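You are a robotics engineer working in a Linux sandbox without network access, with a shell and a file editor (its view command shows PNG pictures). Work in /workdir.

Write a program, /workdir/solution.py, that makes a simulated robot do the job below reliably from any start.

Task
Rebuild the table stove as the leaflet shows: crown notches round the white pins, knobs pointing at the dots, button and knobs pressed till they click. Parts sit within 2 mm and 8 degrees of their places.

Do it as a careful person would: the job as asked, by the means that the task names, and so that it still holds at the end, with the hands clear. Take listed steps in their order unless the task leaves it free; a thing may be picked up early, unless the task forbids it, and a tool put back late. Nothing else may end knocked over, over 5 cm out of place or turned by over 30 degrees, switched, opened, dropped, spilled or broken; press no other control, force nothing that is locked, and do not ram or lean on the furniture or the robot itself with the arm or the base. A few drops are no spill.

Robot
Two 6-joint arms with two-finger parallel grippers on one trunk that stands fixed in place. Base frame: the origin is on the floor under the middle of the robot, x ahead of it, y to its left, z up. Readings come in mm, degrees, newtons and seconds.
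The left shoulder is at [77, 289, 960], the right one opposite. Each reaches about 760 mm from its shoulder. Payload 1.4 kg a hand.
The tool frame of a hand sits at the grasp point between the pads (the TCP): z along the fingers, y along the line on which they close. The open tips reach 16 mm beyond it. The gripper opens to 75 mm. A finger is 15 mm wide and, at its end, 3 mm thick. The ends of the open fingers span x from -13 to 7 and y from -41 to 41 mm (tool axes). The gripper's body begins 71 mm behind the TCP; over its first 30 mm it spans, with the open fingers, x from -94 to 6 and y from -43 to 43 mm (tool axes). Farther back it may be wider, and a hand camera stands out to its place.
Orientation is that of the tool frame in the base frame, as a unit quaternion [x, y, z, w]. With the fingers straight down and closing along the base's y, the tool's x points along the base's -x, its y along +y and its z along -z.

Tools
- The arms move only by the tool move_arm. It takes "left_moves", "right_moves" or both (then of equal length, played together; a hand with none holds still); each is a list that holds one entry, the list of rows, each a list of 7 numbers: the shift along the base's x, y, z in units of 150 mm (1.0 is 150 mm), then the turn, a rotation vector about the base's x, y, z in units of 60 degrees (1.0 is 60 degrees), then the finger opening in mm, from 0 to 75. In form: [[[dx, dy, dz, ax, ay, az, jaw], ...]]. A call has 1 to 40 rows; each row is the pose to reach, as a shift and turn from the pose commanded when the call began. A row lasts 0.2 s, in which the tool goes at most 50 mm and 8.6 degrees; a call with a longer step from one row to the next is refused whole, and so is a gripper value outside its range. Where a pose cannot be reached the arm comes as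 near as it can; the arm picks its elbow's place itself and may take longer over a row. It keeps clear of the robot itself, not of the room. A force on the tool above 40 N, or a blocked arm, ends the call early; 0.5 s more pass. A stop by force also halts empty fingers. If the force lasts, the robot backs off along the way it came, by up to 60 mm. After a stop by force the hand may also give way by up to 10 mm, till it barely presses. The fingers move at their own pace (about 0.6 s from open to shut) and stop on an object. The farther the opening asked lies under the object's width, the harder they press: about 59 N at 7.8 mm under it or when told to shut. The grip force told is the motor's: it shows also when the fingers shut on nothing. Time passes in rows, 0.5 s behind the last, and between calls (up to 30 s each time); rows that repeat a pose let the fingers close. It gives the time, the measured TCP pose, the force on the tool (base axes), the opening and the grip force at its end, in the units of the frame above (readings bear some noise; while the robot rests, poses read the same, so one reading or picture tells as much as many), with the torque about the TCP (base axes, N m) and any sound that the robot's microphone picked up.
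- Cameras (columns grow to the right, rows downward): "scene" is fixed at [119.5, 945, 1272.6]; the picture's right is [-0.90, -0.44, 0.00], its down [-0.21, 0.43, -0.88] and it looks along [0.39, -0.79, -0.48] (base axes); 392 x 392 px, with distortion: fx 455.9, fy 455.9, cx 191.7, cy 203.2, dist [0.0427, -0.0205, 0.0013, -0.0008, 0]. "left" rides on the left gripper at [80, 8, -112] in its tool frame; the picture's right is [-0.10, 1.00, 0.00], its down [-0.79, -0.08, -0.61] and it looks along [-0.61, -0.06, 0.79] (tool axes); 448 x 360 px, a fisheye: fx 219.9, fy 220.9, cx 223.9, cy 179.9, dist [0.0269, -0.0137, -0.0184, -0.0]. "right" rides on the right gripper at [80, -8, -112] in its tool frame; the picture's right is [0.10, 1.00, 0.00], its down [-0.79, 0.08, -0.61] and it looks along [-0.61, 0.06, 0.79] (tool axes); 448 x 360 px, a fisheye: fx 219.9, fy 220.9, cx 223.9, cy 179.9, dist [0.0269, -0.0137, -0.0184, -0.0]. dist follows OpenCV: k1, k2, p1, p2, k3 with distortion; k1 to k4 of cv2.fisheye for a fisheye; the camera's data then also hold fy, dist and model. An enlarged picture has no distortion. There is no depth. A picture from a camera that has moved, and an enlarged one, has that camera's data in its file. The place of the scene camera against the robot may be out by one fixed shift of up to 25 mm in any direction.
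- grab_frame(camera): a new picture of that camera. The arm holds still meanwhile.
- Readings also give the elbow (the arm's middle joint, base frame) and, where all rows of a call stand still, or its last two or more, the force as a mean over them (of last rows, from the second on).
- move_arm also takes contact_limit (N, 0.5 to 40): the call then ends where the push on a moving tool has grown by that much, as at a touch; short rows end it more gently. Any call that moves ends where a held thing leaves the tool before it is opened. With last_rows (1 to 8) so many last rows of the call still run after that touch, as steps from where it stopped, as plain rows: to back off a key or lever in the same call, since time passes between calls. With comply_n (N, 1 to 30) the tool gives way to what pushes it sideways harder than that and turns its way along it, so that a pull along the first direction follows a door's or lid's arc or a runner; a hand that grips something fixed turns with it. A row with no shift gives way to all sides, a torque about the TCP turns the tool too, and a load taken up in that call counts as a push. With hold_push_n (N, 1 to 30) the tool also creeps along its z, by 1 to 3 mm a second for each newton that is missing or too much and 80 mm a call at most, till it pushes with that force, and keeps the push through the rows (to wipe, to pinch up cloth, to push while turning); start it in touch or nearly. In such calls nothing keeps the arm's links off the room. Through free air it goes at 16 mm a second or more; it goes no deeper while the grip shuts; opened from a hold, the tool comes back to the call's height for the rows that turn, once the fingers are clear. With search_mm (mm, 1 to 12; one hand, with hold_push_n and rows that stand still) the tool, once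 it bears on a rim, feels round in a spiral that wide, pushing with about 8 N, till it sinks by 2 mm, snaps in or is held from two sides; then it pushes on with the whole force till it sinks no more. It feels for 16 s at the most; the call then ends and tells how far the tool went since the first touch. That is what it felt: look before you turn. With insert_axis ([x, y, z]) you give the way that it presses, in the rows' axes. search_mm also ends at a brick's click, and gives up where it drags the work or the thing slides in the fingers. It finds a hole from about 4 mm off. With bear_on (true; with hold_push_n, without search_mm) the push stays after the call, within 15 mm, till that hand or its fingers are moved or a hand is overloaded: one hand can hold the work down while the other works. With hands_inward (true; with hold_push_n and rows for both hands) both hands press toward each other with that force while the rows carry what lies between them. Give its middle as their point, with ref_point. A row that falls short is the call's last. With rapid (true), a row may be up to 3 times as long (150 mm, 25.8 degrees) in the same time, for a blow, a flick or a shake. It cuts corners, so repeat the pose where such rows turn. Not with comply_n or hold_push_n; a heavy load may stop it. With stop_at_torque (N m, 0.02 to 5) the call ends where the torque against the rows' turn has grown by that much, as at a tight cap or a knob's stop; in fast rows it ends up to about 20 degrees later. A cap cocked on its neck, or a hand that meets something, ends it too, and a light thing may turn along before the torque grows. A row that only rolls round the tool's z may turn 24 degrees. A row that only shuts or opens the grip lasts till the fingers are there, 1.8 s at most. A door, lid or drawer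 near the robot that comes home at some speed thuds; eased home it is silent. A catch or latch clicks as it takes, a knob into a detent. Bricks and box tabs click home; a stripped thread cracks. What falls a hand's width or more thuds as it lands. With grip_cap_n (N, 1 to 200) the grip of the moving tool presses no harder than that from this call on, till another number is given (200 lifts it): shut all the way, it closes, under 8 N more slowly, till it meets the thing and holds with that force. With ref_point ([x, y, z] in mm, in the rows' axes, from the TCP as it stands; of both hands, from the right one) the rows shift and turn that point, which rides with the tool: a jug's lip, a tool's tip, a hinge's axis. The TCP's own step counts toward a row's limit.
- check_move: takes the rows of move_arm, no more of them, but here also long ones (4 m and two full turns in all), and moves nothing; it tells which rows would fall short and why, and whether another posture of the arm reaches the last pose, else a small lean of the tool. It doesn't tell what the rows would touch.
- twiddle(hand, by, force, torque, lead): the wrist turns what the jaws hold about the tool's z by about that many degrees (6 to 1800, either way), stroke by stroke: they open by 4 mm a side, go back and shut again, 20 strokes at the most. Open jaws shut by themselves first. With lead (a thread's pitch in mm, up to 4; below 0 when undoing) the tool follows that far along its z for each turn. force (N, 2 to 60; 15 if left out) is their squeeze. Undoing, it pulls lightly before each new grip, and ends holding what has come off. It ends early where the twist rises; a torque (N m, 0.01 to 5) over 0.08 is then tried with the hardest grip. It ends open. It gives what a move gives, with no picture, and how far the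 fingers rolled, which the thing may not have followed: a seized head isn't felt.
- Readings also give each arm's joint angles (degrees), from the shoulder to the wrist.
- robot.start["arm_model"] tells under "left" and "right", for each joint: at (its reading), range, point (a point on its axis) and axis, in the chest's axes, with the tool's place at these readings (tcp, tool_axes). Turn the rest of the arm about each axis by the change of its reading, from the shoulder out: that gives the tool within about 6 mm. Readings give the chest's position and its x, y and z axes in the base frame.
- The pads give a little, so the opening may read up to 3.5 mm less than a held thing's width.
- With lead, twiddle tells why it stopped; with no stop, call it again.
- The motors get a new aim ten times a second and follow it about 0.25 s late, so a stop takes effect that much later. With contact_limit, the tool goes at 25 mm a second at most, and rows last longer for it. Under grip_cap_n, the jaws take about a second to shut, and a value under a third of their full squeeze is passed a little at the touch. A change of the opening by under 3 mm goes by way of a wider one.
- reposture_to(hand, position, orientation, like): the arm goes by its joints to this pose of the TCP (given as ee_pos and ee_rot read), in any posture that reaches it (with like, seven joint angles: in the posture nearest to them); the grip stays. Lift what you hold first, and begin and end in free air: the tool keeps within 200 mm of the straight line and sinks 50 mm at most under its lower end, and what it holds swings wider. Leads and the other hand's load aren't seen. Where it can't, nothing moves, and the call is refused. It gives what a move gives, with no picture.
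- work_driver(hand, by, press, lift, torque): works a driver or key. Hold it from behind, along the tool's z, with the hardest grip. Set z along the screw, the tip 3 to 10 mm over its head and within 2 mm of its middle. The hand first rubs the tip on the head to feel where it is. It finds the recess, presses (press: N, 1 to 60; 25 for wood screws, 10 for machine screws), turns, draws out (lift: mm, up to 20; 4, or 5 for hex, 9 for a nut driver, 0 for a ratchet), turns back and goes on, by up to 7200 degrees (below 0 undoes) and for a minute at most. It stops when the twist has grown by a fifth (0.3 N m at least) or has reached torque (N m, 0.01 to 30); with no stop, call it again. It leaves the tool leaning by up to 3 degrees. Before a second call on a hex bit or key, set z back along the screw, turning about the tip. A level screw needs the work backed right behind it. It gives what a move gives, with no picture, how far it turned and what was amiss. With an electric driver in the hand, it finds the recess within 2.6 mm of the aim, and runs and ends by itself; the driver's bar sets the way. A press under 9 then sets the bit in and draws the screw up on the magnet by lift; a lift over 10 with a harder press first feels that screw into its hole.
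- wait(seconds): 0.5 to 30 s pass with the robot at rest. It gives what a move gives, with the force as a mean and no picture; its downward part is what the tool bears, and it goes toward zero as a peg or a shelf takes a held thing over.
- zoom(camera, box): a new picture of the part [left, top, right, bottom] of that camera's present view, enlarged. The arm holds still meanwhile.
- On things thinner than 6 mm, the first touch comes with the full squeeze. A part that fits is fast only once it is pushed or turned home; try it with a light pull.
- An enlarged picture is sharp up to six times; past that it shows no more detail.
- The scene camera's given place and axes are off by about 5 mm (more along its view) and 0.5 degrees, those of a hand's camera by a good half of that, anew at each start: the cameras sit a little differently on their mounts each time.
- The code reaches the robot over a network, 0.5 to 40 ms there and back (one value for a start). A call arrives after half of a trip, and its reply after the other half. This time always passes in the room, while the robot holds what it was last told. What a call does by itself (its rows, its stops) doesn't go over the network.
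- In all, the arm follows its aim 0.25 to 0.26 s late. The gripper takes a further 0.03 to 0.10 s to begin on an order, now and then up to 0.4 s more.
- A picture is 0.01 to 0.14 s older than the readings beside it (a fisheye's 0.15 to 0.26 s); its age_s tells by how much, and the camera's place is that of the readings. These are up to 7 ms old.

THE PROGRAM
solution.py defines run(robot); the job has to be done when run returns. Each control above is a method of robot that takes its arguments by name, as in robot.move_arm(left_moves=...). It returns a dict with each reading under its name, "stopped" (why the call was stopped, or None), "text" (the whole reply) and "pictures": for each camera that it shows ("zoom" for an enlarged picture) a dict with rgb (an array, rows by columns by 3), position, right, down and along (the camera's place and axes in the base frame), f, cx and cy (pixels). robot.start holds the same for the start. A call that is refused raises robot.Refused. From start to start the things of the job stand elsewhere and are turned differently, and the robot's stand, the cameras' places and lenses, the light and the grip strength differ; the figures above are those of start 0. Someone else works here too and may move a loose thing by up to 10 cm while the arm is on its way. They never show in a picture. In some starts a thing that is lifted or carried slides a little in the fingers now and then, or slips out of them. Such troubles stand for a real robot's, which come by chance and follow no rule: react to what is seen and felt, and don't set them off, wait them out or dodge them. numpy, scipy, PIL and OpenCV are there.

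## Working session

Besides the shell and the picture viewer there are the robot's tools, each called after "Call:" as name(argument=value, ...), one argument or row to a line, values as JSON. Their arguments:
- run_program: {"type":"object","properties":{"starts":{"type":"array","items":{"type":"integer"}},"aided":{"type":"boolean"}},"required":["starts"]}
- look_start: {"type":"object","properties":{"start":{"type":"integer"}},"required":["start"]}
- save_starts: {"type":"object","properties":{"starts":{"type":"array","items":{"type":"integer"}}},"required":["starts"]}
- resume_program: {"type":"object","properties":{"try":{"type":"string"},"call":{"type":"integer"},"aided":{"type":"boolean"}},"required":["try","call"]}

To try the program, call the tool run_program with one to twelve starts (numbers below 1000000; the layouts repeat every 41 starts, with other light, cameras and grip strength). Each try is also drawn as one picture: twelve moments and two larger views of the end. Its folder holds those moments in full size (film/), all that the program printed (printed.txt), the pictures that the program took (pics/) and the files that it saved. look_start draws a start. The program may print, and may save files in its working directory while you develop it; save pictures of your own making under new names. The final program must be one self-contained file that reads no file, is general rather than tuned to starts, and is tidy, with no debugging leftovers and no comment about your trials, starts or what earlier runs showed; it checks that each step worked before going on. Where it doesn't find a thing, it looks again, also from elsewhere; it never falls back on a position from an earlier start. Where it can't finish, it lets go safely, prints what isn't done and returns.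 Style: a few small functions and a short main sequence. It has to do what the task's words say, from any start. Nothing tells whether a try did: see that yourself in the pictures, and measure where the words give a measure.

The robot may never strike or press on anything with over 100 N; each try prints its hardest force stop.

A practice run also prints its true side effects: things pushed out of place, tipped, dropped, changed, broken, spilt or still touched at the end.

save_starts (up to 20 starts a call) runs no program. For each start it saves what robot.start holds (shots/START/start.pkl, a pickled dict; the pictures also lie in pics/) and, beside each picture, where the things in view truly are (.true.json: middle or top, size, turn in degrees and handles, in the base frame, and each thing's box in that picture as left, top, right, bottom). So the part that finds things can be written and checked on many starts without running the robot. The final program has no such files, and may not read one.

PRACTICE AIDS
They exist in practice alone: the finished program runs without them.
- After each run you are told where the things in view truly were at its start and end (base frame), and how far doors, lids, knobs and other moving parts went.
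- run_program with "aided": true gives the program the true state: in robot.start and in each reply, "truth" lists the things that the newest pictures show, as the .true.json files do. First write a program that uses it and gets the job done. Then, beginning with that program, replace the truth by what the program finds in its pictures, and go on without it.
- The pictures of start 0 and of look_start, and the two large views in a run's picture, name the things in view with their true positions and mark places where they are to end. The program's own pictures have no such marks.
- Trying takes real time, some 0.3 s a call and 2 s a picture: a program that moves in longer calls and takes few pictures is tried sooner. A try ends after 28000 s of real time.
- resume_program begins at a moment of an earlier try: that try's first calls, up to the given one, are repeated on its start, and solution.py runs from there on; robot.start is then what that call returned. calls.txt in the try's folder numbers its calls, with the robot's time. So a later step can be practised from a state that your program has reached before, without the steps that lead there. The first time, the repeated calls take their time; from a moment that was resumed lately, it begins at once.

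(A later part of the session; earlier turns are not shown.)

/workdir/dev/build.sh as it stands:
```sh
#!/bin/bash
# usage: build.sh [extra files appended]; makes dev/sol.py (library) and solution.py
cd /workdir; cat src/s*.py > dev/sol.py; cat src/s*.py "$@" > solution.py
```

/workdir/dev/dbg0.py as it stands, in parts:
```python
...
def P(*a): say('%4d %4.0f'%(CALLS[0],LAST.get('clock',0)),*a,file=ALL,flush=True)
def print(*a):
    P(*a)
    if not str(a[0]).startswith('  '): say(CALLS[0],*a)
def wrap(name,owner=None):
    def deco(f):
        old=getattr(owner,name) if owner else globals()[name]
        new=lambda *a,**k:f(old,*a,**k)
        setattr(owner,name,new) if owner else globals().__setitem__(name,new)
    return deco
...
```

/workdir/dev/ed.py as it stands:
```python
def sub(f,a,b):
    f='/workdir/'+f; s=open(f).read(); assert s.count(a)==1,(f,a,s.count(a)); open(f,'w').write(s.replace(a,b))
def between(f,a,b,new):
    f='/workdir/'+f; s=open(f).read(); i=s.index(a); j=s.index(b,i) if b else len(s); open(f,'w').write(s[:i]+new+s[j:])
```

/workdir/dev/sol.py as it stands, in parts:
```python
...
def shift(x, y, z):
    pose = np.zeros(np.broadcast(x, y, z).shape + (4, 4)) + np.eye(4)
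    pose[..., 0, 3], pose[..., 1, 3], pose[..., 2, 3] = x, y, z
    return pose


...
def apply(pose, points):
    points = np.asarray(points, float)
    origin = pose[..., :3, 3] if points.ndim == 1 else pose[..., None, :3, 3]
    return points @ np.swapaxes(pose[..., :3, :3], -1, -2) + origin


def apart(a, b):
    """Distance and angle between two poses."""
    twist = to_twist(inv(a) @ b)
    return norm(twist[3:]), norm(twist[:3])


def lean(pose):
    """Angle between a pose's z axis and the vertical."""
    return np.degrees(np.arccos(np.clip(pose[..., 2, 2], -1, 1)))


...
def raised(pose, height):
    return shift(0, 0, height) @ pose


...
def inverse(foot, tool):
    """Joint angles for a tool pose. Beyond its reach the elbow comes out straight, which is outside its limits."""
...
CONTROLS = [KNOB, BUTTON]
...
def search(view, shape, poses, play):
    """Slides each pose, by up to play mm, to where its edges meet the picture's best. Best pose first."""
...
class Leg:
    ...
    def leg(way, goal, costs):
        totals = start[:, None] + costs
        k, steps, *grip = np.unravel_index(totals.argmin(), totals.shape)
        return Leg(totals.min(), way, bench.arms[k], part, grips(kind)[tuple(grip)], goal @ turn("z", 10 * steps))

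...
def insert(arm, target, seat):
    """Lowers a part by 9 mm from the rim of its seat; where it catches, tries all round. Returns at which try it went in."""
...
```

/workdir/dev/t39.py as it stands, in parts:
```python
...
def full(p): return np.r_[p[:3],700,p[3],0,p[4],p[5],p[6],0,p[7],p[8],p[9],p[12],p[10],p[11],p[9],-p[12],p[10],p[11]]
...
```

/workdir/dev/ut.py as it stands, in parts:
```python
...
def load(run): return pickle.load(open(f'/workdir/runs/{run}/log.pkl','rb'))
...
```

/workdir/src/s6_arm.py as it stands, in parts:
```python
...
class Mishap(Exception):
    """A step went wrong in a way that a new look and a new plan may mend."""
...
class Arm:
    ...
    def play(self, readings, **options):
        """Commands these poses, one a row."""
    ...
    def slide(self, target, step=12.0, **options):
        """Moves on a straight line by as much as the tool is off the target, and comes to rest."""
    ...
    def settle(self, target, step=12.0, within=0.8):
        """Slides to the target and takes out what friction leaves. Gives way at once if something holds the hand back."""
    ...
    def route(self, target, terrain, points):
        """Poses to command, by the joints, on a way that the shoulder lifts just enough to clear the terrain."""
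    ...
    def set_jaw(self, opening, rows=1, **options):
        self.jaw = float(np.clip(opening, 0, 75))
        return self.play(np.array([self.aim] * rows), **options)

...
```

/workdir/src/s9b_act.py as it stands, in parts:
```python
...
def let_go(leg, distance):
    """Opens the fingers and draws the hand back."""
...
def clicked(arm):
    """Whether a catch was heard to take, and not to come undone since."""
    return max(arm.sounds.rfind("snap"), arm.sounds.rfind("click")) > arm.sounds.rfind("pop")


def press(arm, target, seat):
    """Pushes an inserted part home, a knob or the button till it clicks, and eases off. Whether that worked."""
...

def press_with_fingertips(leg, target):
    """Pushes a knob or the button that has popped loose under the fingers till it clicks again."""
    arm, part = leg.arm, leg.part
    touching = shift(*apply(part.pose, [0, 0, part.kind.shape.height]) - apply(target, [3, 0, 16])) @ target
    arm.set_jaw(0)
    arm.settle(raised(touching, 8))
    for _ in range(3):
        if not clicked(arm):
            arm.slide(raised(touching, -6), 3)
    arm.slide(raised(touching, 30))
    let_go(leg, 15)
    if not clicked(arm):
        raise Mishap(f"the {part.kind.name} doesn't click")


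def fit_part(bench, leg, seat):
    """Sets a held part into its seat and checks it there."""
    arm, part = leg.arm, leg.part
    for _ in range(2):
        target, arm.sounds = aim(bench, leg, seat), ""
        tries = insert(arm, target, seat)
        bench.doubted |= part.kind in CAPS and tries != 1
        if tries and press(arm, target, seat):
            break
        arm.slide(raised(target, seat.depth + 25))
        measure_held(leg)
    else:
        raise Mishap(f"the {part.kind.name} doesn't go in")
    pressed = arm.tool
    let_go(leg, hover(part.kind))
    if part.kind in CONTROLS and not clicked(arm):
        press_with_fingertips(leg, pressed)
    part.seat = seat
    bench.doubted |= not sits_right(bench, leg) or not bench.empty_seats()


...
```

View /workdir/runs/030_start59/film.png

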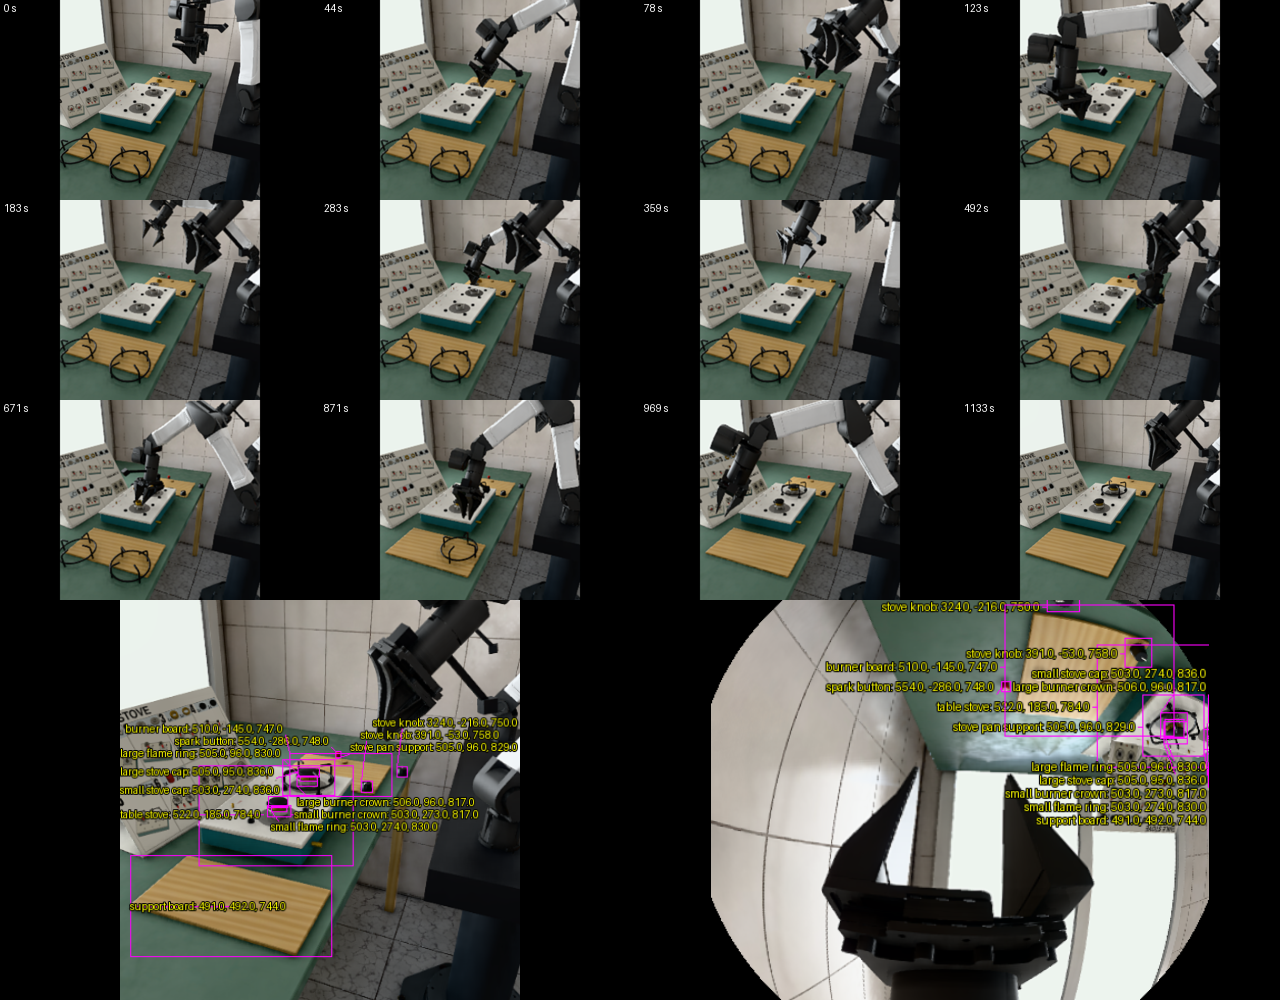

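```bash
cd /workdir && cat > dev/t76.py <<'E'
import glob,re
from collections import Counter
legs=Counter()
for d in sorted(glob.glob('runs/02[3-9]_start*')+glob.glob('runs/030*')):
    try: L=open(d+'/all.txt').read().split('\n')
    except Exception: continue
    kind=None; out=[]; z=''
    for l in L:
        if ' LEG ' in l: kind=re.search(r'LEG \w+ (.*?) (left|right) ',l).group(1); z=''
        if '  gap ' in l and ' off ' in l: legs[kind.split()[-1]]+=1
        m=re.search(r'move raised the part slipped.*z (\d+).*?(row \d+)',l)
        if m: z='z%s %s'%m.groups()
        if 'Trying again: the part slipped' in l: out.append('%s %s'%(kind,z))
    if out: print(d[5:],out)
print(legs)
E
python dev/t76.py; awk '$1>=515 && $1<=540' runs/030_start112/all.txt | cut -c1-150; python - <<'E'
import pickle,sys,numpy as np
sys.path.insert(0,'dev')
from sol import *
np.set_printoptions(precision=0,suppress=True,linewidth=200)
for r,lo,hi,side in (('030_start112',524,537,1),('030_start83',569,583,0)):
  M=pickle.load(open('runs/%s/moves.pkl'%r,'rb'))
  for m in M:
    if lo<=m['call']<=hi:
        foot=np.array([60,300 if m['side']=='left' else -300,960.])
        print(m['call'],m['side'][0],'/'.join(m['stack'][-4:-1]),'cmd',m['cmd'][:3,3],'read',m['reading'][:3,3],'tool',m['tool'][:3,3],'lean %.0f'%(180-lean(m['tool'])),'J',inverse(foot,m['reading']),'F',m['F'],m['gap'],str(m['stopped'])[:12])
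E
```

```text
 518  923   v159 measure_loose 0.79 [ 0.5  1.  -1.2 -6.3  1.2  3.5]
 521  927   v160 measure_loose 0.78 [ 0.  -0.1  0.2 -0.5  0.4  1. ]
 525  934   gap 27.2 off [-0.3 -0.1  0.2 -0.  -0.7  0.3]
 527  938   v161 measure_held 0.68 [ 0.2  0.3 -0.   1.2  1.3 -0.2]
 530  946   move l {} [30.38  3.89] z 850.1 F [ 0.7 -0.3  3.6] stops so far: 1, the hardest at 42 N | stopped in row 12 (left hand): the force on the 
 531  949   move l {} [26.02  3.03] z 847.8 F [0.6 0.  6.5] stops so far: 2, the hardest at 44 N | stopped in row 11 (left hand): the force on the too
 532  952   move l {} [26.44  3.21] z 848.3 F [ 1.5 -0.2  4.5] stops so far: 3, the hardest at 44 N | stopped in row 10 (left hand): the force on the 
 533  952   v162 measure_held 0.78 [-0.1 -0.1  0.  -0.1 -0.  -0.1]
 534  954   move l {} [63.65  4.64] z 847.4 F [ 1.5 -0.9  4.5] stops so far: 4, the hardest at 49 N | stopped in row 4 (left hand): the force on the t
 537  958 Trying again: the knob has turned too far in the fingers
 537  958 REVIEW
524 l advance/move/pick cmd [404. -19. 770.] read [403. -20. 770.] tool [398. -23. 775.] lean 31 J [-39.  46.  90.  26. -21.  45.] F [1. 0. 0.] 27.2 None
525 l advance/move/pick cmd [404. -19. 825.] read [403. -20. 824.] tool [398. -23. 828.] lean 31 J [-39.  41.  86.  35. -21.  45.] F [ 0. -0. -1.] 27.2 None
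526 l advance/move/carry cmd [609. 317. 858.] read [610. 317. 858.] tool [609. 320. 863.] lean 30 J [ 1. 53. 57. 43.  1.  2.] F [-2.  0.  0.] 27.2 None
528 l advance/move/put_back cmd [609. 317. 888.] read [609. 316. 886.] tool [609. 320. 890.] lean 30 J [ 1. 52. 52. 49.  2.  2.] F [ 1.  0. -1.] 27.2 None
529 l move/put_back/carry cmd [562.  79. 969.] read [562.  78. 967.] tool [554.  80. 977.] lean 62 J [-17.  27.  91.   8. -28.  21.] F [ 2. -1.  1.] 27.2 None
530 l move/put_back/carry cmd [406. -19. 812.] read [421. -24. 837.] tool [412. -22. 850.] lean 68 J [-29.  34. 117. -22. -47.  30.] F [ 1. -0.  4.] 27.2 stopped in r
531 l move/put_back/carry cmd [406. -19. 812.] read [417. -22. 835.] tool [408. -20. 848.] lean 67 J [-30.  33. 118. -21. -46.  31.] F [1. 0. 6.] 27.2 stopped in r
532 l move/put_back/carry cmd [406. -19. 812.] read [416. -22. 836.] tool [408. -21. 848.] lean 67 J [-30.  33. 118. -22. -47.  31.] F [ 2. -0.  4.] 27.2 stopped in r
534 l put_back/set_down/settle cmd [404. -17. 773.] read [421. -21. 835.] tool [412. -19. 847.] lean 67 J [-29.  33. 118. -22. -45.  29.] F [ 2. -1.  4.] 27.2 stopped in r
535 l move/put_back/set_down cmd [421. -21. 835.] read [420. -21. 835.] tool [411. -19. 848.] lean 67 J [-29.  33. 118. -22. -46.  30.] F [-1.  1.  3.] 27.2 None
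536 l advance/move/let_go cmd [421. -21. 835.] read [419. -22. 836.] tool [410. -20. 848.] lean 67 J [-29.  33. 118. -22. -46.  30.] F [-2.  0.  2.] 38.0 None
537 l advance/move/let_go cmd [421. -22. 860.] read [417. -21. 859.] tool [408. -19. 871.] lean 67 J [-29.  29. 117. -17. -46.  30.] F [ 0. -0. -0.] 38.0 None
569 l move/fit_part/let_go cmd [335.  85. 838.] read [335.  85. 837.] tool [337.  88. 833.] lean 0 J [-46.  23. 111.  44.   1.  85.] F [-1.  0. -1.] 38.0 None
570 l move/fit_part/let_go cmd [333.  86. 893.] read [334.  86. 892.] tool [337.  88. 888.] lean 1 J [-46.  17. 105.  55.   1.  85.] F [ 0. -1. -2.] 38.0 None
571 l move/fit_part/press_with_fingertips cmd [333.  86. 893.] read [334.  86. 892.] tool [337.  88. 888.] lean 1 J [-46.  18. 105.  56.   1.  85.] F [-0.  1. -1.] 0.0 None
572 l fit_part/press_with_fingertips/settle cmd [334.  85. 858.] read [334.  85. 859.] tool [337.  88. 855.] lean 0 J [-46.  20. 109.  48.   1.  85.] F [ 0. -1.  0.] 0.0 None
573 l fit_part/press_with_fingertips/settle cmd [335.  85. 857.] read [336.  84. 858.] tool [339.  87. 854.] lean 1 J [-46.  21. 108.  48.   1.  85.] F [-0. -0.  0.] 0.0 None
574 l fit_part/press_with_fingertips/settle cmd [334.  85. 858.] read [335.  85. 858.] tool [338.  88. 854.] lean 1 J [-46.  21. 109.  48.   1.  85.] F [ 2. -2. -1.] 0.0 None
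575 l move/fit_part/press_with_fingertips cmd [335.  85. 844.] read [335.  86. 845.] tool [337.  88. 841.] lean 1 J [-46.  22. 111.  45.   1.  85.] F [-2.  1.  0.] 0.0 None
576 l move/fit_part/press_with_fingertips cmd [336.  84. 843.] read [336.  85. 844.] tool [338.  88. 840.] lean 1 J [-46.  22. 111.  45.   1.  85.] F [-1.  1.  3.] 0.0 None
577 l move/fit_part/press_with_fingertips cmd [335.  84. 844.] read [335.  85. 844.] tool [338.  88. 840.] lean 0 J [-46.  22. 111.  45.   1.  85.] F [-0. -0.  3.] 0.0 None
578 l move/fit_part/press_with_fingertips cmd [335.  85. 879.] read [335.  85. 879.] tool [338.  87. 875.] lean 1 J [-46.  19. 106.  52.   1.  85.] F [-0.  0.  0.] 0.0 None
579 l fit_part/press_with_fingertips/let_go cmd [335.  85. 879.] read [335.  85. 879.] tool [338.  87. 875.] lean 1 J [-46.  19. 106.  53.   1.  85.] F [ 0. -0. -1.] 38.1 None
580 l fit_part/press_with_fingertips/let_go cmd [334.  85. 894.] read [335.  85. 893.] tool [338.  87. 889.] lean 0 J [-46.  18. 104.  56.   1.  85.] F [ 0. -0. -0.] 38.1 None
581 l advance/move/let_go cmd [334.  85. 894.] read [335.  85. 893.] tool [338.  87. 889.] lean 0 J [-46.  18. 104.  56.   1.  85.] F [ 0. -0. -1.] 38.1 None
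582 l advance/move/let_go cmd [334.  85. 919.] read [334.  86. 919.] tool [338.  87. 915.] lean 0 J [-46.  16. 101.  61.   1.  85.] F [ 0.  0. -1.] 38.1 None
583 l find_stove_again/close_up/go_over cmd [476. 154. 955.] read [476. 154. 955.] tool [479. 157. 952.] lean 13 J [-29.  38.  62.  73.  14.  56.] F [ 1. -0.  1.] 38.1 NoneTraceback (most recent call last):
  File "/workdir/dev/t76.py", line 10, in <module>
    if '  gap ' in l and ' off ' in l: legs[kind.split()[-1]]+=1
                                            ^^^^^^^^^^
AttributeError: 'NoneType' object has no attribute 'split'
```

```bash
cd /workdir && sed -i "s/kind=None; out/kind='x'; out/" dev/t76.py && python dev/t76.py; cat > /tmp/e.py <<'E'
import sys; sys.path.insert(0,'/workdir/dev')
from ed import *
f='src/s9b_act.py'
between(f,'def press_with_fingertips(leg, target):','def fit_part(bench, leg, seat):','''def press_with_fingertips(leg, seat, grasp):
    """Pushes a knob or the button, which has popped loose as it was let go from this grasp, till it clicks again."""
    arm, part = leg.arm, leg.part
    touching = shift(*apply(part.pose, [0, 0, part.kind.shape.height]) - apply(grasp, [3, 0, 16])) @ grasp
    arm.set_jaw(0)
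    arm.settle(raised(touching, 8))
    arm.slide(raised(touching, 1), 3)
    press(arm, touching, seat)
    arm.slide(raised(touching, 30))
    let_go(leg, 15)
    if not clicked(arm):
        raise Mishap(f"the {part.kind.name} doesn't click")


''')
sub(f,'    pressed = arm.tool\n','    grasp = arm.tool\n')
sub(f,'press_with_fingertips(leg, pressed)','press_with_fingertips(leg, seat, grasp)')
sub('src/s6_arm.py','''        for _ in range(3):
            poses = self.route(target, terrain, points)
            for chunk in np.array_split(poses, len(poses) // 24 + 1):
                if self.play(chunk)["stopped"]:
                    break
            distance, turned = apart(self.tool, target)
            if distance < 7 and turned < 2.5:
                return True
            self.aim = self.reading
        return False
''','''        for attempt in range(3):
            poses = self.route(target, terrain, points)
            stopped = any(self.play(chunk)["stopped"] for chunk in np.array_split(poses, len(poses) // 24 + 1))
            distance, turned = apart(self.tool, target)
            if distance < 7 and turned < 2.5:
                return True
            self.aim = self.reading
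            if stopped and attempt:
                break
        return False
''')
E
python /tmp/e.py
```

```text
023_start17 ['small crown z883 row 7', 'large crown z885 row 7']
023_start5 ['large cap z892 row 7']
024_start11 ['pan support z882 row 9']
024_start15 ['pan support ', 'pan support ', 'pan support z917 row 7', 'pan support ']
026_start13 ['large flame ring z813 row 7']
026_start23 ['pan support z871 row 9']
027_start53 ['small flame ring z807 row 7', 'small flame ring z852 row 9']
028_start63 ['large crown z881 row 8']
029_start140 ['large crown z886 row 7', 'pan support z851 row 7', 'pan support z872 row 9']
030_start59 ['pan support z923 row 7']
Counter({'crown': 252, 'ring': 210, 'cap': 205, 'knob': 185, 'support': 163, 'button': 107, 'x': 29})
```

```bash
cd /workdir && cat > dev/dbg3.py <<'E'


# ---- development: pull every other knob loose on purpose
PULLS=[0]
@wrap('press')
def _(old,arm,target,seat):
    r=old(arm,target,seat)
    if r and seat.kind in CONTROLS and arm.gap>5:
        PULLS[0]+=1
        if PULLS[0]==2:
            a=arm.aim
            for h in (4,5.5,7,9):
                if clicked(arm): arm.play(raised(a,np.full(2,h)))
            P('  PULLED',h,clicked(arm))
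    return r
@wrap('press_with_fingertips')
def _(old,leg,seat,grasp):
    P('  FINGERTIPS',leg.part.kind.name,'tilt %.0f'%(180-lean(grasp)))
    try: old(leg,seat,grasp)
    finally: say('fingertips',PULLS[0],leg.part.kind.name,repr(leg.arm.sounds))
E
dev/build.sh dev/dbg0.py dev/dbg3.py; python dev/lint.py dev/sol.py | grep -v "unused local"; cp -r src dev/src_031
```

```text
unused globals ['run', 'stove_shape']
stored only set()
max line 141 lines 1891
```

Call:
run_program(
  starts=[166,167,170,171,173,174,177,180,182,183,184,187],
  aided=true,
)

```text
start 166: the program ran to its end; ended at 1182 s after 687 calls; force stops 0; side effects: none; picture: runs/031_start166/film.png
truly, at the start (base frame, mm): table stove middle [502.0, 239.0, 784.0], turned -90.0 degrees; large burner crown middle [596.0, -16.0, 761.0], turned -3.0 degrees; large flame ring middle [707.0, -170.0, 745.0], turned -131.0 degrees; large stove cap middle [527.0, -261.0, 746.0], turned 41.0 degrees; stove pan support middle [591.0, 598.0, 771.0], turned 25.0 degrees; small burner crown middle [562.0, -115.0, 761.0], turned 73.0 degrees; small flame ring middle [485.0, -187.0, 753.0], turned -28.0 degrees; small stove cap middle [288.0, 27.0, 746.0], turned 89.0 degrees; stove pan support middle [303.0, 534.0, 770.0], turned -71.0 degrees; stove knob middle [304.0, -42.0, 755.0], turned 56.0 degrees; stove knob middle [327.0, -95.0, 758.0], turned -73.0 degrees; spark button middle [309.0, -263.0, 748.0], turned 173.0 degrees; burner board middle [460.0, -95.0, 747.0], turned -90.0 degrees
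truly, at the end (base frame, mm): table stove middle [501.0, 239.0, 784.0], turned -90.0 degrees; large burner crown middle [519.0, 327.0, 817.0], turned -90.0 degrees; large flame ring middle [519.0, 327.0, 830.0], turned 89.0 degrees; large stove cap middle [519.0, 326.0, 836.0], turned 160.0 degrees; stove pan support middle [520.0, 151.0, 829.0], turned -90.0 degrees; small burner crown middle [519.0, 151.0, 817.0], turned -90.0 degrees; small flame ring middle [519.0, 151.0, 830.0], turned 2.0 degrees; small stove cap middle [519.0, 152.0, 836.0], turned 104.0 degrees; stove pan support middle [519.0, 327.0, 829.0], turned -90.0 degrees; stove knob middle [404.0, 152.0, 813.0], turned -90.0 degrees; stove knob middle [405.0, 328.0, 813.0], turned -90.0 degrees; spark button middle [404.0, 240.0, 811.0], turned -140.0 degrees; support board middle [446.0, 530.0, 744.0], turned -90.0 degrees; burner board middle [460.0, -95.0, 747.0], turned -90.0 degrees
518 Trying again: the button is not where it lay
525 Trying again: the button is not where it lay
533 Trying again: the button is not where it lay
fingertips 2 button ' snap pop snap'
687 The stove is rebuilt.
687 END calls 687 pics 202 real 1966 cpu 222

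start 167: the program ran to its end; ended at 1030 s after 638 calls; force stops 0; side effects: none; picture: runs/031_start167/film.png
truly, at the start (base frame, mm): table stove middle [429.0, 86.0, 784.0], turned -86.0 degrees; large burner crown middle [570.0, -165.0, 756.0], turned 127.0 degrees; large flame ring middle [340.0, -437.0, 745.0], turned -139.0 degrees; large stove cap middle [400.0, -277.0, 754.0], turned -164.0 degrees; stove pan support middle [502.0, 471.0, 771.0], turned -100.0 degrees; small burner crown middle [463.0, -411.0, 753.0], turned 140.0 degrees; small flame ring middle [496.0, -248.0, 753.0], turned 60.0 degrees; small stove cap middle [236.0, -74.0, 746.0], turned 167.0 degrees; stove pan support middle [274.0, 474.0, 771.0], turned 100.0 degrees; stove knob middle [245.0, -167.0, 750.0], turned 145.0 degrees; stove knob middle [224.0, -255.0, 750.0], turned -161.0 degrees; spark button middle [316.0, -353.0, 756.0], turned 171.0 degrees; burner board middle [410.0, -245.0, 747.0], turned -90.0 degrees
truly, at the end (base frame, mm): table stove middle [429.0, 86.0, 784.0], turned -86.0 degrees; large burner crown middle [441.0, 175.0, 817.0], turned -86.0 degrees; large flame ring middle [442.0, 175.0, 830.0], turned -93.0 degrees; large stove cap middle [442.0, 176.0, 836.0], turned -139.0 degrees; stove pan support middle [453.0, -1.0, 829.0], turned -176.0 degrees; small burner crown middle [453.0, -1.0, 817.0], turned -87.0 degrees; small flame ring middle [453.0, -1.0, 830.0], turned 105.0 degrees; small stove cap middle [453.0, -1.0, 836.0], turned 162.0 degrees; stove pan support middle [442.0, 175.0, 829.0], turned 4.0 degrees; stove knob middle [338.0, -8.0, 813.0], turned -86.0 degrees; stove knob middle [326.0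, 167.0, 813.0], turned -86.0 degrees; spark button middle [332.0, 80.0, 811.0], turned 176.0 degrees; support board middle [403.0, 392.0, 744.0], turned -94.0 degrees; burner board middle [410.0, -245.0, 747.0], turned -90.0 degrees
fingertips 2 button ' snap pop snap'
638 The stove is rebuilt.
638 END calls 638 pics 194 real 1722 cpu 177

start 170: the program ran to its end; ended at 1335 s after 815 calls; force stops 0; side effects: none; picture: runs/031_start170/film.png
truly, at the start (base frame, mm): table stove middle [565.0, 139.0, 784.0], turned -91.0 degrees; large burner crown middle [651.0, -115.0, 761.0], turned -133.0 degrees; large flame ring middle [380.0, -108.0, 745.0], turned 40.0 degrees; large stove cap middle [693.0, -320.0, 747.0], turned 156.0 degrees; stove pan support middle [706.0, 477.0, 775.0], turned 129.0 degrees; small burner crown middle [603.0, -270.0, 761.0], turned -52.0 degrees; small flame ring middle [493.0, -363.0, 745.0], turned -19.0 degrees; small stove cap middle [381.0, -259.0, 746.0], turned 102.0 degrees; stove pan support middle [429.0, 514.0, 771.0], turned 70.0 degrees; stove knob middle [458.0, -144.0, 758.0], turned 138.0 degrees; stove knob middle [522.0, -194.0, 758.0], turned 9.0 degrees; spark button middle [555.0, -380.0, 748.0], turned 114.0 degrees; burner board middle [560.0, -195.0, 747.0], turned -90.0 degrees
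truly, at the end (base frame, mm): table stove middle [565.0, 139.0, 784.0], turned -91.0 degrees; large burner crown middle [585.0, 227.0, 817.0], turned -91.0 degrees; large flame ring middle [585.0, 228.0, 830.0], turned 65.0 degrees; large stove cap middle [585.0, 228.0, 836.0], turned -103.0 degrees; stove pan support middle [583.0, 51.0, 829.0], turned 179.0 degrees; small burner crown middle [582.0, 51.0, 817.0], turned -91.0 degrees; small flame ring middle [582.0, 52.0, 830.0], turned 13.0 degrees; small stove cap middle [582.0, 52.0, 836.0], turned 103.0 degrees; stove pan support middle [585.0, 226.0, 829.0], turned -1.0 degrees; stove knob middle [467.0, 53.0, 813.0], turned -92.0 degrees; stove knob middle [470.0, 229.0, 813.0], turned -91.0 degrees; spark button middle [468.0, 141.0, 811.0], turned 36.0 degrees; burner board middle [560.0, -194.0, 747.0], turned -90.0 degrees
fingertips 2 button ' snap pop snap'
815 The stove is rebuilt.
815 END calls 815 pics 212 real 2108 cpu 217

start 171: the program ran to its end; ended at 1192 s after 685 calls; force stops 0; side effects: none; picture: runs/031_start171/film.png
truly, at the start (base frame, mm): table stove middle [504.0, 177.0, 784.0], turned -92.0 degrees; large burner crown middle [559.0, -89.0, 761.0], turned 39.0 degrees; large flame ring middle [676.0, -112.0, 745.0], turned 33.0 degrees; large stove cap middle [304.0, 19.0, 746.0], turned -139.0 degrees; stove pan support middle [591.0, 540.0, 771.0], turned 36.0 degrees; small burner crown middle [504.0, -364.0, 753.0], turned -162.0 degrees; small flame ring middle [723.0, -181.0, 745.0], turned 57.0 degrees; small stove cap middle [304.0, -208.0, 747.0], turned -155.0 degrees; stove pan support middle [385.0, 575.0, 771.0], turned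 -154.0 degrees; stove knob middle [304.0, -57.0, 755.0], turned 11.0 degrees; stove knob middle [399.0, -157.0, 758.0], turned -53.0 degrees; spark button middle [535.0, -296.0, 748.0], turned -38.0 degrees; burner board middle [460.0, -145.0, 747.0], turned -90.0 degrees; support board middle [473.0, 480.0, 744.0], turned -90.0 degrees
truly, at the end (base frame, mm): table stove middle [504.0, 177.0, 784.0], turned -92.0 degrees; large burner crown middle [525.0, 264.0, 817.0], turned -92.0 degrees; large flame ring middle [526.0, 264.0, 830.0], turned -106.0 degrees; large stove cap middle [526.0, 264.0, 836.0], turned 66.0 degrees; stove pan support middle [519.0, 89.0, 829.0], turned -2.0 degrees; small burner crown middle [519.0, 89.0, 817.0], turned -92.0 degrees; small flame ring middle [518.0, 89.0, 830.0], turned -111.0 degrees; small stove cap middle [518.0, 89.0, 836.0], turned 3.0 degrees; stove pan support middle [525.0, 265.0, 829.0], turned 88.0 degrees; stove knob middle [410.0, 268.0, 813.0], turned -92.0 degrees; stove knob middle [404.0, 92.0, 813.0], turned -93.0 degrees; spark button middle [407.0, 180.0, 811.0], turned -127.0 degrees; support board middle [473.0, 480.0, 744.0], turned -90.0 degrees; burner board middle [460.0, -145.0, 747.0], turned -90.0 degrees
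379 Trying again: the small cap is not where it lay
421 Trying again: the part slipped out of the fingers
fingertips 2 button ' snap pop snap'
685 The stove is rebuilt.
685 END calls 685 pics 194 real 1942 cpu 219

start 173: the program ran to its end; ended at 1424 s after 855 calls; force stops 0; side effects: none; picture: runs/031_start173/film.png
truly, at the start (base frame, mm): table stove middle [559.0, 128.0, 784.0], turned -90.0 degrees; large burner crown middle [632.0, -103.0, 761.0], turned 77.0 degrees; large flame ring middle [379.0, -135.0, 753.0], turned 140.0 degrees; large stove cap middle [546.0, -283.0, 754.0], turned 5.0 degrees; stove pan support middle [577.0, 486.0, 771.0], turned 98.0 degrees; small burner crown middle [621.0, -374.0, 753.0], turned 117.0 degrees; small flame ring middle [339.0, -284.0, 745.0], turned 174.0 degrees; small stove cap middle [573.0, -189.0, 754.0], turned -22.0 degrees; stove pan support middle [369.0, 424.0, 775.0], turned 39.0 degrees; stove knob middle [449.0, -149.0, 758.0], turned 30.0 degrees; stove knob middle [484.0, -246.0, 758.0], turned 105.0 degrees; spark button middle [411.0, -333.0, 748.0], turned -64.0 degrees; burner board middle [510.0, -195.0, 747.0], turned -90.0 degrees
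truly, at the end (base frame, mm): table stove middle [559.0, 128.0, 784.0], turned -90.0 degrees; large burner crown middle [577.0, 215.0, 817.0], turned -90.0 degrees; large flame ring middle [578.0, 215.0, 830.0], turned 127.0 degrees; large stove cap middle [578.0, 214.0, 836.0], turned 94.0 degrees; stove pan support middle [578.0, 40.0, 829.0], turned 0.0 degrees; small burner crown middle [578.0, 40.0, 817.0], turned -90.0 degrees; small flame ring middle [579.0, 40.0, 830.0], turned -91.0 degrees; small stove cap middle [579.0, 41.0, 836.0], turned -162.0 degrees; stove pan support middle [578.0, 215.0, 829.0], turned -90.0 degrees; stove knob middle [463.0, 39.0, 813.0], turned -90.0 degrees; stove knob middle [462.0, 215.0, 813.0], turned -90.0 degrees; spark button middle [462.0, 127.0, 811.0], turned 175.0 degrees; support board middle [501.0, 431.0, 744.0], turned -86.0 degrees; burner board middle [517.0, -199.0, 747.0], turned -90.0 degrees
330 The large flame ring has come off its seat.
343 Trying again: the large flame ring is not where it lay
406 Trying again: the small cap is not where it lay
fingertips 2 button ' snap pop snap'
855 The stove is rebuilt.
855 END calls 855 pics 239 real 2217 cpu 261

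start 174: the program ran to its end; ended at 1046 s after 629 calls; force stops 0; side effects: none; picture: runs/031_start174/film.png
truly, at the start (base frame, mm): table stove middle [463.0, 177.0, 784.0], turned -87.0 degrees; large burner crown middle [617.0, -96.0, 753.0], turned -67.0 degrees; large flame ring middle [656.0, -283.0, 745.0], turned -172.0 degrees; large stove cap middle [367.0, -167.0, 754.0], turned -147.0 degrees; stove pan support middle [548.0, 551.0, 771.0], turned 98.0 degrees; small burner crown middle [585.0, -241.0, 761.0], turned 16.0 degrees; small flame ring middle [295.0, -69.0, 745.0], turned -130.0 degrees; small stove cap middle [347.0, -289.0, 746.0], turned -13.0 degrees; stove pan support middle [342.0, 471.0, 775.0], turned -94.0 degrees; stove knob middle [411.0, -73.0, 758.0], turned -170.0 degrees; stove knob middle [282.0, -185.0, 750.0], turned 165.0 degrees; spark button middle [426.0, -232.0, 756.0], turned 101.0 degrees; burner board middle [460.0, -145.0, 747.0], turned -90.0 degrees; support board middle [460.0, 480.0, 744.0], turned -90.0 degrees
truly, at the end (base frame, mm): table stove middle [462.0, 177.0, 784.0], turned -87.0 degrees; large burner crown middle [475.0, 265.0, 817.0], turned -87.0 degrees; large flame ring middle [475.0, 266.0, 830.0], turned -107.0 degrees; large stove cap middle [475.0, 266.0, 836.0], turned -141.0 degrees; stove pan support middle [475.0, 265.0, 829.0], turned 3.0 degrees; small burner crown middle [486.0, 89.0, 817.0], turned -87.0 degrees; small flame ring middle [487.0, 89.0, 830.0], turned 106.0 degrees; small stove cap middle [487.0, 89.0, 836.0], turned 83.0 degrees; stove pan support middle [486.0, 89.0, 829.0], turned -87.0 degrees; stove knob middle [360.0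, 259.0, 813.0], turned -86.0 degrees; stove knob middle [371.0, 83.0, 813.0], turned -86.0 degrees; spark button middle [366.0, 171.0, 811.0], turned 34.0 degrees; support board middle [460.0, 480.0, 744.0], turned -90.0 degrees; burner board middle [460.0, -145.0, 747.0], turned -90.0 degrees
518 Trying again: the button is not where it lay
fingertips 2 button ' snap pop snap'
629 The stove is rebuilt.
629 END calls 629 pics 184 real 1744 cpu 183

start 177: the program ran to its end; ended at 1410 s after 853 calls; force stops 0; side effects: none; picture: runs/031_start177/film.png
truly, at the start (base frame, mm): table stove middle [557.0, 165.0, 784.0], turned -90.0 degrees; large burner crown middle [588.0, -138.0, 761.0], turned 68.0 degrees; large flame ring middle [600.0, -264.0, 751.0], turned 91.0 degrees; large stove cap middle [516.0, -263.0, 751.0], turned -175.0 degrees; stove pan support middle [662.0, 543.0, 771.0], turned -50.0 degrees; small burner crown middle [720.0, -194.0, 753.0], turned -91.0 degrees; small flame ring middle [350.0, 79.0, 745.0], turned -28.0 degrees; small stove cap middle [445.0, -265.0, 750.0], turned -113.0 degrees; stove pan support middle [411.0, 483.0, 775.0], turned 85.0 degrees; stove knob middle [440.0, -95.0, 758.0], turned 128.0 degrees; stove knob middle [441.0, -154.0, 758.0], turned 107.0 degrees; spark button middle [353.0, -283.0, 748.0], turned 9.0 degrees; burner board middle [510.0, -145.0, 747.0], turned -90.0 degrees
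truly, at the end (base frame, mm): table stove middle [557.0, 165.0, 784.0], turned -90.0 degrees; large burner crown middle [575.0, 253.0, 817.0], turned -91.0 degrees; large flame ring middle [575.0, 252.0, 830.0], turned 151.0 degrees; large stove cap middle [576.0, 252.0, 836.0], turned -99.0 degrees; stove pan support middle [575.0, 77.0, 829.0], turned -90.0 degrees; small burner crown middle [574.0, 77.0, 817.0], turned -90.0 degrees; small flame ring middle [574.0, 76.0, 830.0], turned -32.0 degrees; small stove cap middle [574.0, 76.0, 836.0], turned -105.0 degrees; stove pan support middle [575.0, 252.0, 829.0], turned 0.0 degrees; stove knob middle [460.0, 77.0, 813.0], turned -89.0 degrees; stove knob middle [460.0, 253.0, 813.0], turned -91.0 degrees; spark button middle [460.0, 165.0, 811.0], turned -121.0 degrees; support board middle [517.0, 492.0, 744.0], turned -90.0 degrees; burner board middle [510.0, -145.0, 747.0], turned -90.0 degrees
463 Trying again: the fingers missed the small cap
fingertips 2 button ' snap pop snap'
773 Trying again: the knob is not where it lay
853 The stove is rebuilt.
853 END calls 853 pics 233 real 2167 cpu 218

start 180: the program ran to its end; ended at 1013 s after 645 calls; force stops 0; side effects: none; picture: runs/031_start180/film.png
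truly, at the start (base frame, mm): table stove middle [486.0, 122.0, 784.0], turned -87.0 degrees; large burner crown middle [588.0, -119.0, 761.0], turned 81.0 degrees; large flame ring middle [431.0, -332.0, 745.0], turned -40.0 degrees; large stove cap middle [295.0, -16.0, 746.0], turned -36.0 degrees; stove pan support middle [582.0, 476.0, 771.0], turned 44.0 degrees; small burner crown middle [550.0, -382.0, 753.0], turned 128.0 degrees; small flame ring middle [506.0, -148.0, 753.0], turned 147.0 degrees; small stove cap middle [286.0, -227.0, 746.0], turned -39.0 degrees; stove pan support middle [374.0, 490.0, 771.0], turned -3.0 degrees; stove knob middle [318.0, -128.0, 758.0], turned -27.0 degrees; stove knob middle [392.0, -161.0, 758.0], turned 80.0 degrees; spark button middle [338.0, -350.0, 748.0], turned -113.0 degrees; burner board middle [460.0, -195.0, 747.0], turned -90.0 degrees; support board middle [454.0, 414.0, 744.0], turned -89.0 degrees
truly, at the end (base frame, mm): table stove middle [486.0, 122.0, 784.0], turned -87.0 degrees; large burner crown middle [500.0, 211.0, 817.0], turned -87.0 degrees; large flame ring middle [499.0, 211.0, 830.0], turned -144.0 degrees; large stove cap middle [499.0, 210.0, 836.0], turned -11.0 degrees; stove pan support middle [500.0, 210.0, 829.0], turned 3.0 degrees; small burner crown middle [509.0, 35.0, 817.0], turned -87.0 degrees; small flame ring middle [509.0, 36.0, 830.0], turned -176.0 degrees; small stove cap middle [509.0, 36.0, 836.0], turned -71.0 degrees; stove pan support middle [509.0, 34.0, 829.0], turned -87.0 degrees; stove knob middle [385.0, 205.0, 813.0], turned -87.0 degrees; stove knob middle [394.0, 29.0, 813.0], turned -87.0 degrees; spark button middle [389.0, 117.0, 811.0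], turned -107.0 degrees; support board middle [454.0, 414.0, 744.0], turned -89.0 degrees; burner board middle [460.0, -195.0, 747.0], turned -90.0 degrees
fingertips 2 button ' snap pop snap'
645 The stove is rebuilt.
645 END calls 645 pics 202 real 1747 cpu 180

start 182: the program ran to its end; ended at 1367 s after 806 calls; force stops 0; side effects: none; picture: runs/031_start182/film.png
truly, at the start (base frame, mm): table stove middle [522.0, 185.0, 784.0], turned 91.0 degrees; large burner crown middle [579.0, -88.0, 761.0], turned 110.0 degrees; large flame ring middle [390.0, -276.0, 749.0], turned -177.0 degrees; large stove cap middle [477.0, -73.0, 754.0], turned -120.0 degrees; stove pan support middle [604.0, 568.0, 771.0], turned 132.0 degrees; small burner crown middle [614.0, -320.0, 753.0], turned -111.0 degrees; small flame ring middle [583.0, -184.0, 753.0], turned 19.0 degrees; small stove cap middle [709.0, -77.0, 746.0], turned 143.0 degrees; stove pan support middle [398.0, 566.0, 771.0], turned 8.0 degrees; stove knob middle [391.0, -53.0, 758.0], turned -16.0 degrees; stove knob middle [324.0, -216.0, 750.0], turned -167.0 degrees; spark button middle [554.0, -286.0, 748.0], turned -67.0 degrees; burner board middle [510.0, -145.0, 747.0], turned -90.0 degrees
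truly, at the end (base frame, mm): table stove middle [522.0, 185.0, 784.0], turned 91.0 degrees; large burner crown middle [506.0, 97.0, 817.0], turned 91.0 degrees; large flame ring middle [506.0, 97.0, 830.0], turned 121.0 degrees; large stove cap middle [506.0, 97.0, 836.0], turned 45.0 degrees; stove pan support middle [504.0, 273.0, 829.0], turned -179.0 degrees; small burner crown middle [504.0, 273.0, 817.0], turned 90.0 degrees; small flame ring middle [504.0, 272.0, 830.0], turned 79.0 degrees; small stove cap middle [504.0, 272.0, 836.0], turned -175.0 degrees; stove pan support middle [506.0, 97.0, 829.0], turned -89.0 degrees; stove knob middle [618.0, 274.0, 813.0], turned 92.0 degrees; stove knob middle [620.0, 98.0, 813.0], turned 92.0 degrees; spark button middle [619.0, 186.0, 811.0], turned -169.0 degrees; support board middle [491.0, 492.0, 744.0], turned -90.0 degrees; burner board middle [510.0, -145.0, 747.0], turned -90.0 degrees
349 Trying again: the large cap is not where it lay
374 Trying again: the part slipped out of the fingers
fingertips 2 button ' snap pop snap'
806 The stove is rebuilt.
806 END calls 806 pics 203 real 2051 cpu 219

start 183: the program ran to its end; ended at 1312 s after 755 calls; force stops 0; side effects: none; picture: runs/031_start183/film.png
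truly, at the start (base frame, mm): table stove middle [554.0, 185.0, 784.0], turned -178.0 degrees; large burner crown middle [662.0, -169.0, 761.0], turned -86.0 degrees; large flame ring middle [541.0, -368.0, 745.0], turned -73.0 degrees; large stove cap middle [588.0, -292.0, 754.0], turned 168.0 degrees; stove pan support middle [686.0, 479.0, 771.0], turned 142.0 degrees; small burner crown middle [679.0, -315.0, 753.0], turned 165.0 degrees; small flame ring middle [425.0, -297.0, 753.0], turned -179.0 degrees; small stove cap middle [747.0, -183.0, 746.0], turned -54.0 degrees; stove pan support middle [448.0, 488.0, 771.0], turned -178.0 degrees; stove knob middle [416.0, -88.0, 758.0], turned 74.0 degrees; stove knob middle [410.0, -201.0, 758.0], turned -133.0 degrees; spark button middle [472.0, -225.0, 756.0], turned 72.0 degrees
truly, at the end (base frame, mm): table stove middle [554.0, 185.0, 784.0], turned -178.0 degrees; large burner crown middle [643.0, 169.0, 817.0], turned -178.0 degrees; large flame ring middle [644.0, 169.0, 830.0], turned -5.0 degrees; large stove cap middle [644.0, 169.0, 836.0], turned 27.0 degrees; stove pan support middle [467.0, 164.0, 829.0], turned -88.0 degrees; small burner crown middle [466.0, 164.0, 817.0], turned -179.0 degrees; small flame ring middle [466.0, 163.0, 830.0], turned 170.0 degrees; small stove cap middle [466.0, 164.0, 836.0], turned -136.0 degrees; stove pan support middle [643.0, 169.0, 829.0], turned 92.0 degrees; stove knob middle [639.0, 284.0, 813.0], turned 178.0 degrees; stove knob middle [463.0, 279.0, 813.0], turned -178.0 degrees; spark button middle [551.0, 282.0, 811.0], turned -20.0 degrees; burner board middle [553.0, -189.0, 747.0], turned -92.0 degrees; support board middle [568.0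, 441.0, 744.0], turned -89.0 degrees
112 Trying again: the large crown is not where it lay
fingertips 2 button ' snap pop snap'
755 The stove is rebuilt.
755 END calls 755 pics 199 real 2005 cpu 222

start 184: the program ran to its end; ended at 1314 s after 791 calls; force stops 0; side effects: none; picture: runs/031_start184/film.png
truly, at the start (base frame, mm): table stove middle [499.0, 144.0, 784.0], turned -89.0 degrees; large burner crown middle [617.0, -139.0, 753.0], turned 14.0 degrees; large flame ring middle [314.0, -349.0, 745.0], turned -100.0 degrees; large stove cap middle [352.0, -207.0, 754.0], turned -2.0 degrees; stove pan support middle [652.0, 443.0, 771.0], turned -173.0 degrees; small burner crown middle [727.0, -254.0, 753.0], turned -30.0 degrees; small flame ring middle [327.0, 13.0, 745.0], turned -79.0 degrees; small stove cap middle [472.0, -315.0, 747.0], turned 12.0 degrees; stove pan support middle [414.0, 497.0, 771.0], turned -5.0 degrees; stove knob middle [308.0, -124.0, 756.0], turned -143.0 degrees; stove knob middle [447.0, -184.0, 758.0], turned 67.0 degrees; spark button middle [393.0, -329.0, 748.0], turned -59.0 degrees; burner board middle [460.0, -195.0, 747.0], turned -90.0 degrees
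truly, at the end (base frame, mm): table stove middle [499.0, 144.0, 784.0], turned -89.0 degrees; large burner crown middle [515.0, 233.0, 817.0], turned -90.0 degrees; large flame ring middle [516.0, 233.0, 830.0], turned 108.0 degrees; large stove cap middle [516.0, 233.0, 836.0], turned 6.0 degrees; stove pan support middle [516.0, 232.0, 829.0], turned -179.0 degrees; small burner crown middle [519.0, 57.0, 817.0], turned -89.0 degrees; small flame ring middle [519.0, 57.0, 830.0], turned -94.0 degrees; small stove cap middle [520.0, 57.0, 836.0], turned -155.0 degrees; stove pan support middle [519.0, 56.0, 829.0], turned -89.0 degrees; stove knob middle [400.0, 230.0, 813.0], turned -89.0 degrees; stove knob middle [403.0, 54.0, 813.0], turned -89.0 degrees; spark button middle [402.0, 142.0, 811.0], turned -75.0 degrees; burner board middle [461.0, -195.0, 747.0], turned -90.0 degrees; support board middle [469.0, 444.0, 744.0], turned -91.0 degrees
344 Trying again: the small cap is not where it lay
372 Trying again: the small cap has turned too far in the fingers
463 Trying again: the part slipped out of the fingers
fingertips 2 button ' snap pop snap'
791 The stove is rebuilt.
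791 END calls 791 pics 230 real 2050 cpu 219

start 187: the program ran to its end; ended at 1028 s after 601 calls; force stops 0; side effects: none; picture: runs/031_start187/film.png
truly, at the start (base frame, mm): table stove middle [420.0, 178.0, 784.0], turned 85.0 degrees; large burner crown middle [560.0, -73.0, 761.0], turned 60.0 degrees; large flame ring middle [397.0, -329.0, 745.0], turned -161.0 degrees; large stove cap middle [555.0, -199.0, 754.0], turned -65.0 degrees; stove pan support middle [634.0, 493.0, 771.0], turned 18.0 degrees; small burner crown middle [673.0, -299.0, 753.0], turned -119.0 degrees; small flame ring middle [302.0, -99.0, 750.0], turned -169.0 degrees; small stove cap middle [484.0, -81.0, 757.0], turned -84.0 degrees; stove pan support middle [367.0, 564.0, 771.0], turned 108.0 degrees; stove knob middle [383.0, -103.0, 758.0], turned -176.0 degrees; stove knob middle [331.0, -178.0, 758.0], turned 125.0 degrees; spark button middle [334.0, -245.0, 756.0], turned -134.0 degrees; burner board middle [460.0, -145.0, 747.0], turned -90.0 degrees
truly, at the end (base frame, mm): table stove middle [420.0, 178.0, 784.0], turned 85.0 degrees; large burner crown middle [394.0, 93.0, 817.0], turned 86.0 degrees; large flame ring middle [394.0, 93.0, 830.0], turned -124.0 degrees; large stove cap middle [394.0, 92.0, 836.0], turned -29.0 degrees; stove pan support middle [394.0, 93.0, 829.0], turned -95.0 degrees; small burner crown middle [411.0, 268.0, 817.0], turned 85.0 degrees; small flame ring middle [411.0, 268.0, 830.0], turned -35.0 degrees; small stove cap middle [411.0, 269.0, 836.0], turned 153.0 degrees; stove pan support middle [410.0, 267.0, 829.0], turned -5.0 degrees; stove knob middle [525.0, 257.0, 813.0],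 turned 85.0 degrees; stove knob middle [509.0, 82.0, 813.0], turned 85.0 degrees; spark button middle [517.0, 170.0, 811.0], turned -101.0 degrees; support board middle [460.0, 480.0, 744.0], turned -90.0 degrees; burner board middle [460.0, -145.0, 747.0], turned -90.0 degrees
fingertips 2 button ' snap pop snap'
601 The stove is rebuilt.
601 END calls 601 pics 172 real 1678 cpu 177
```

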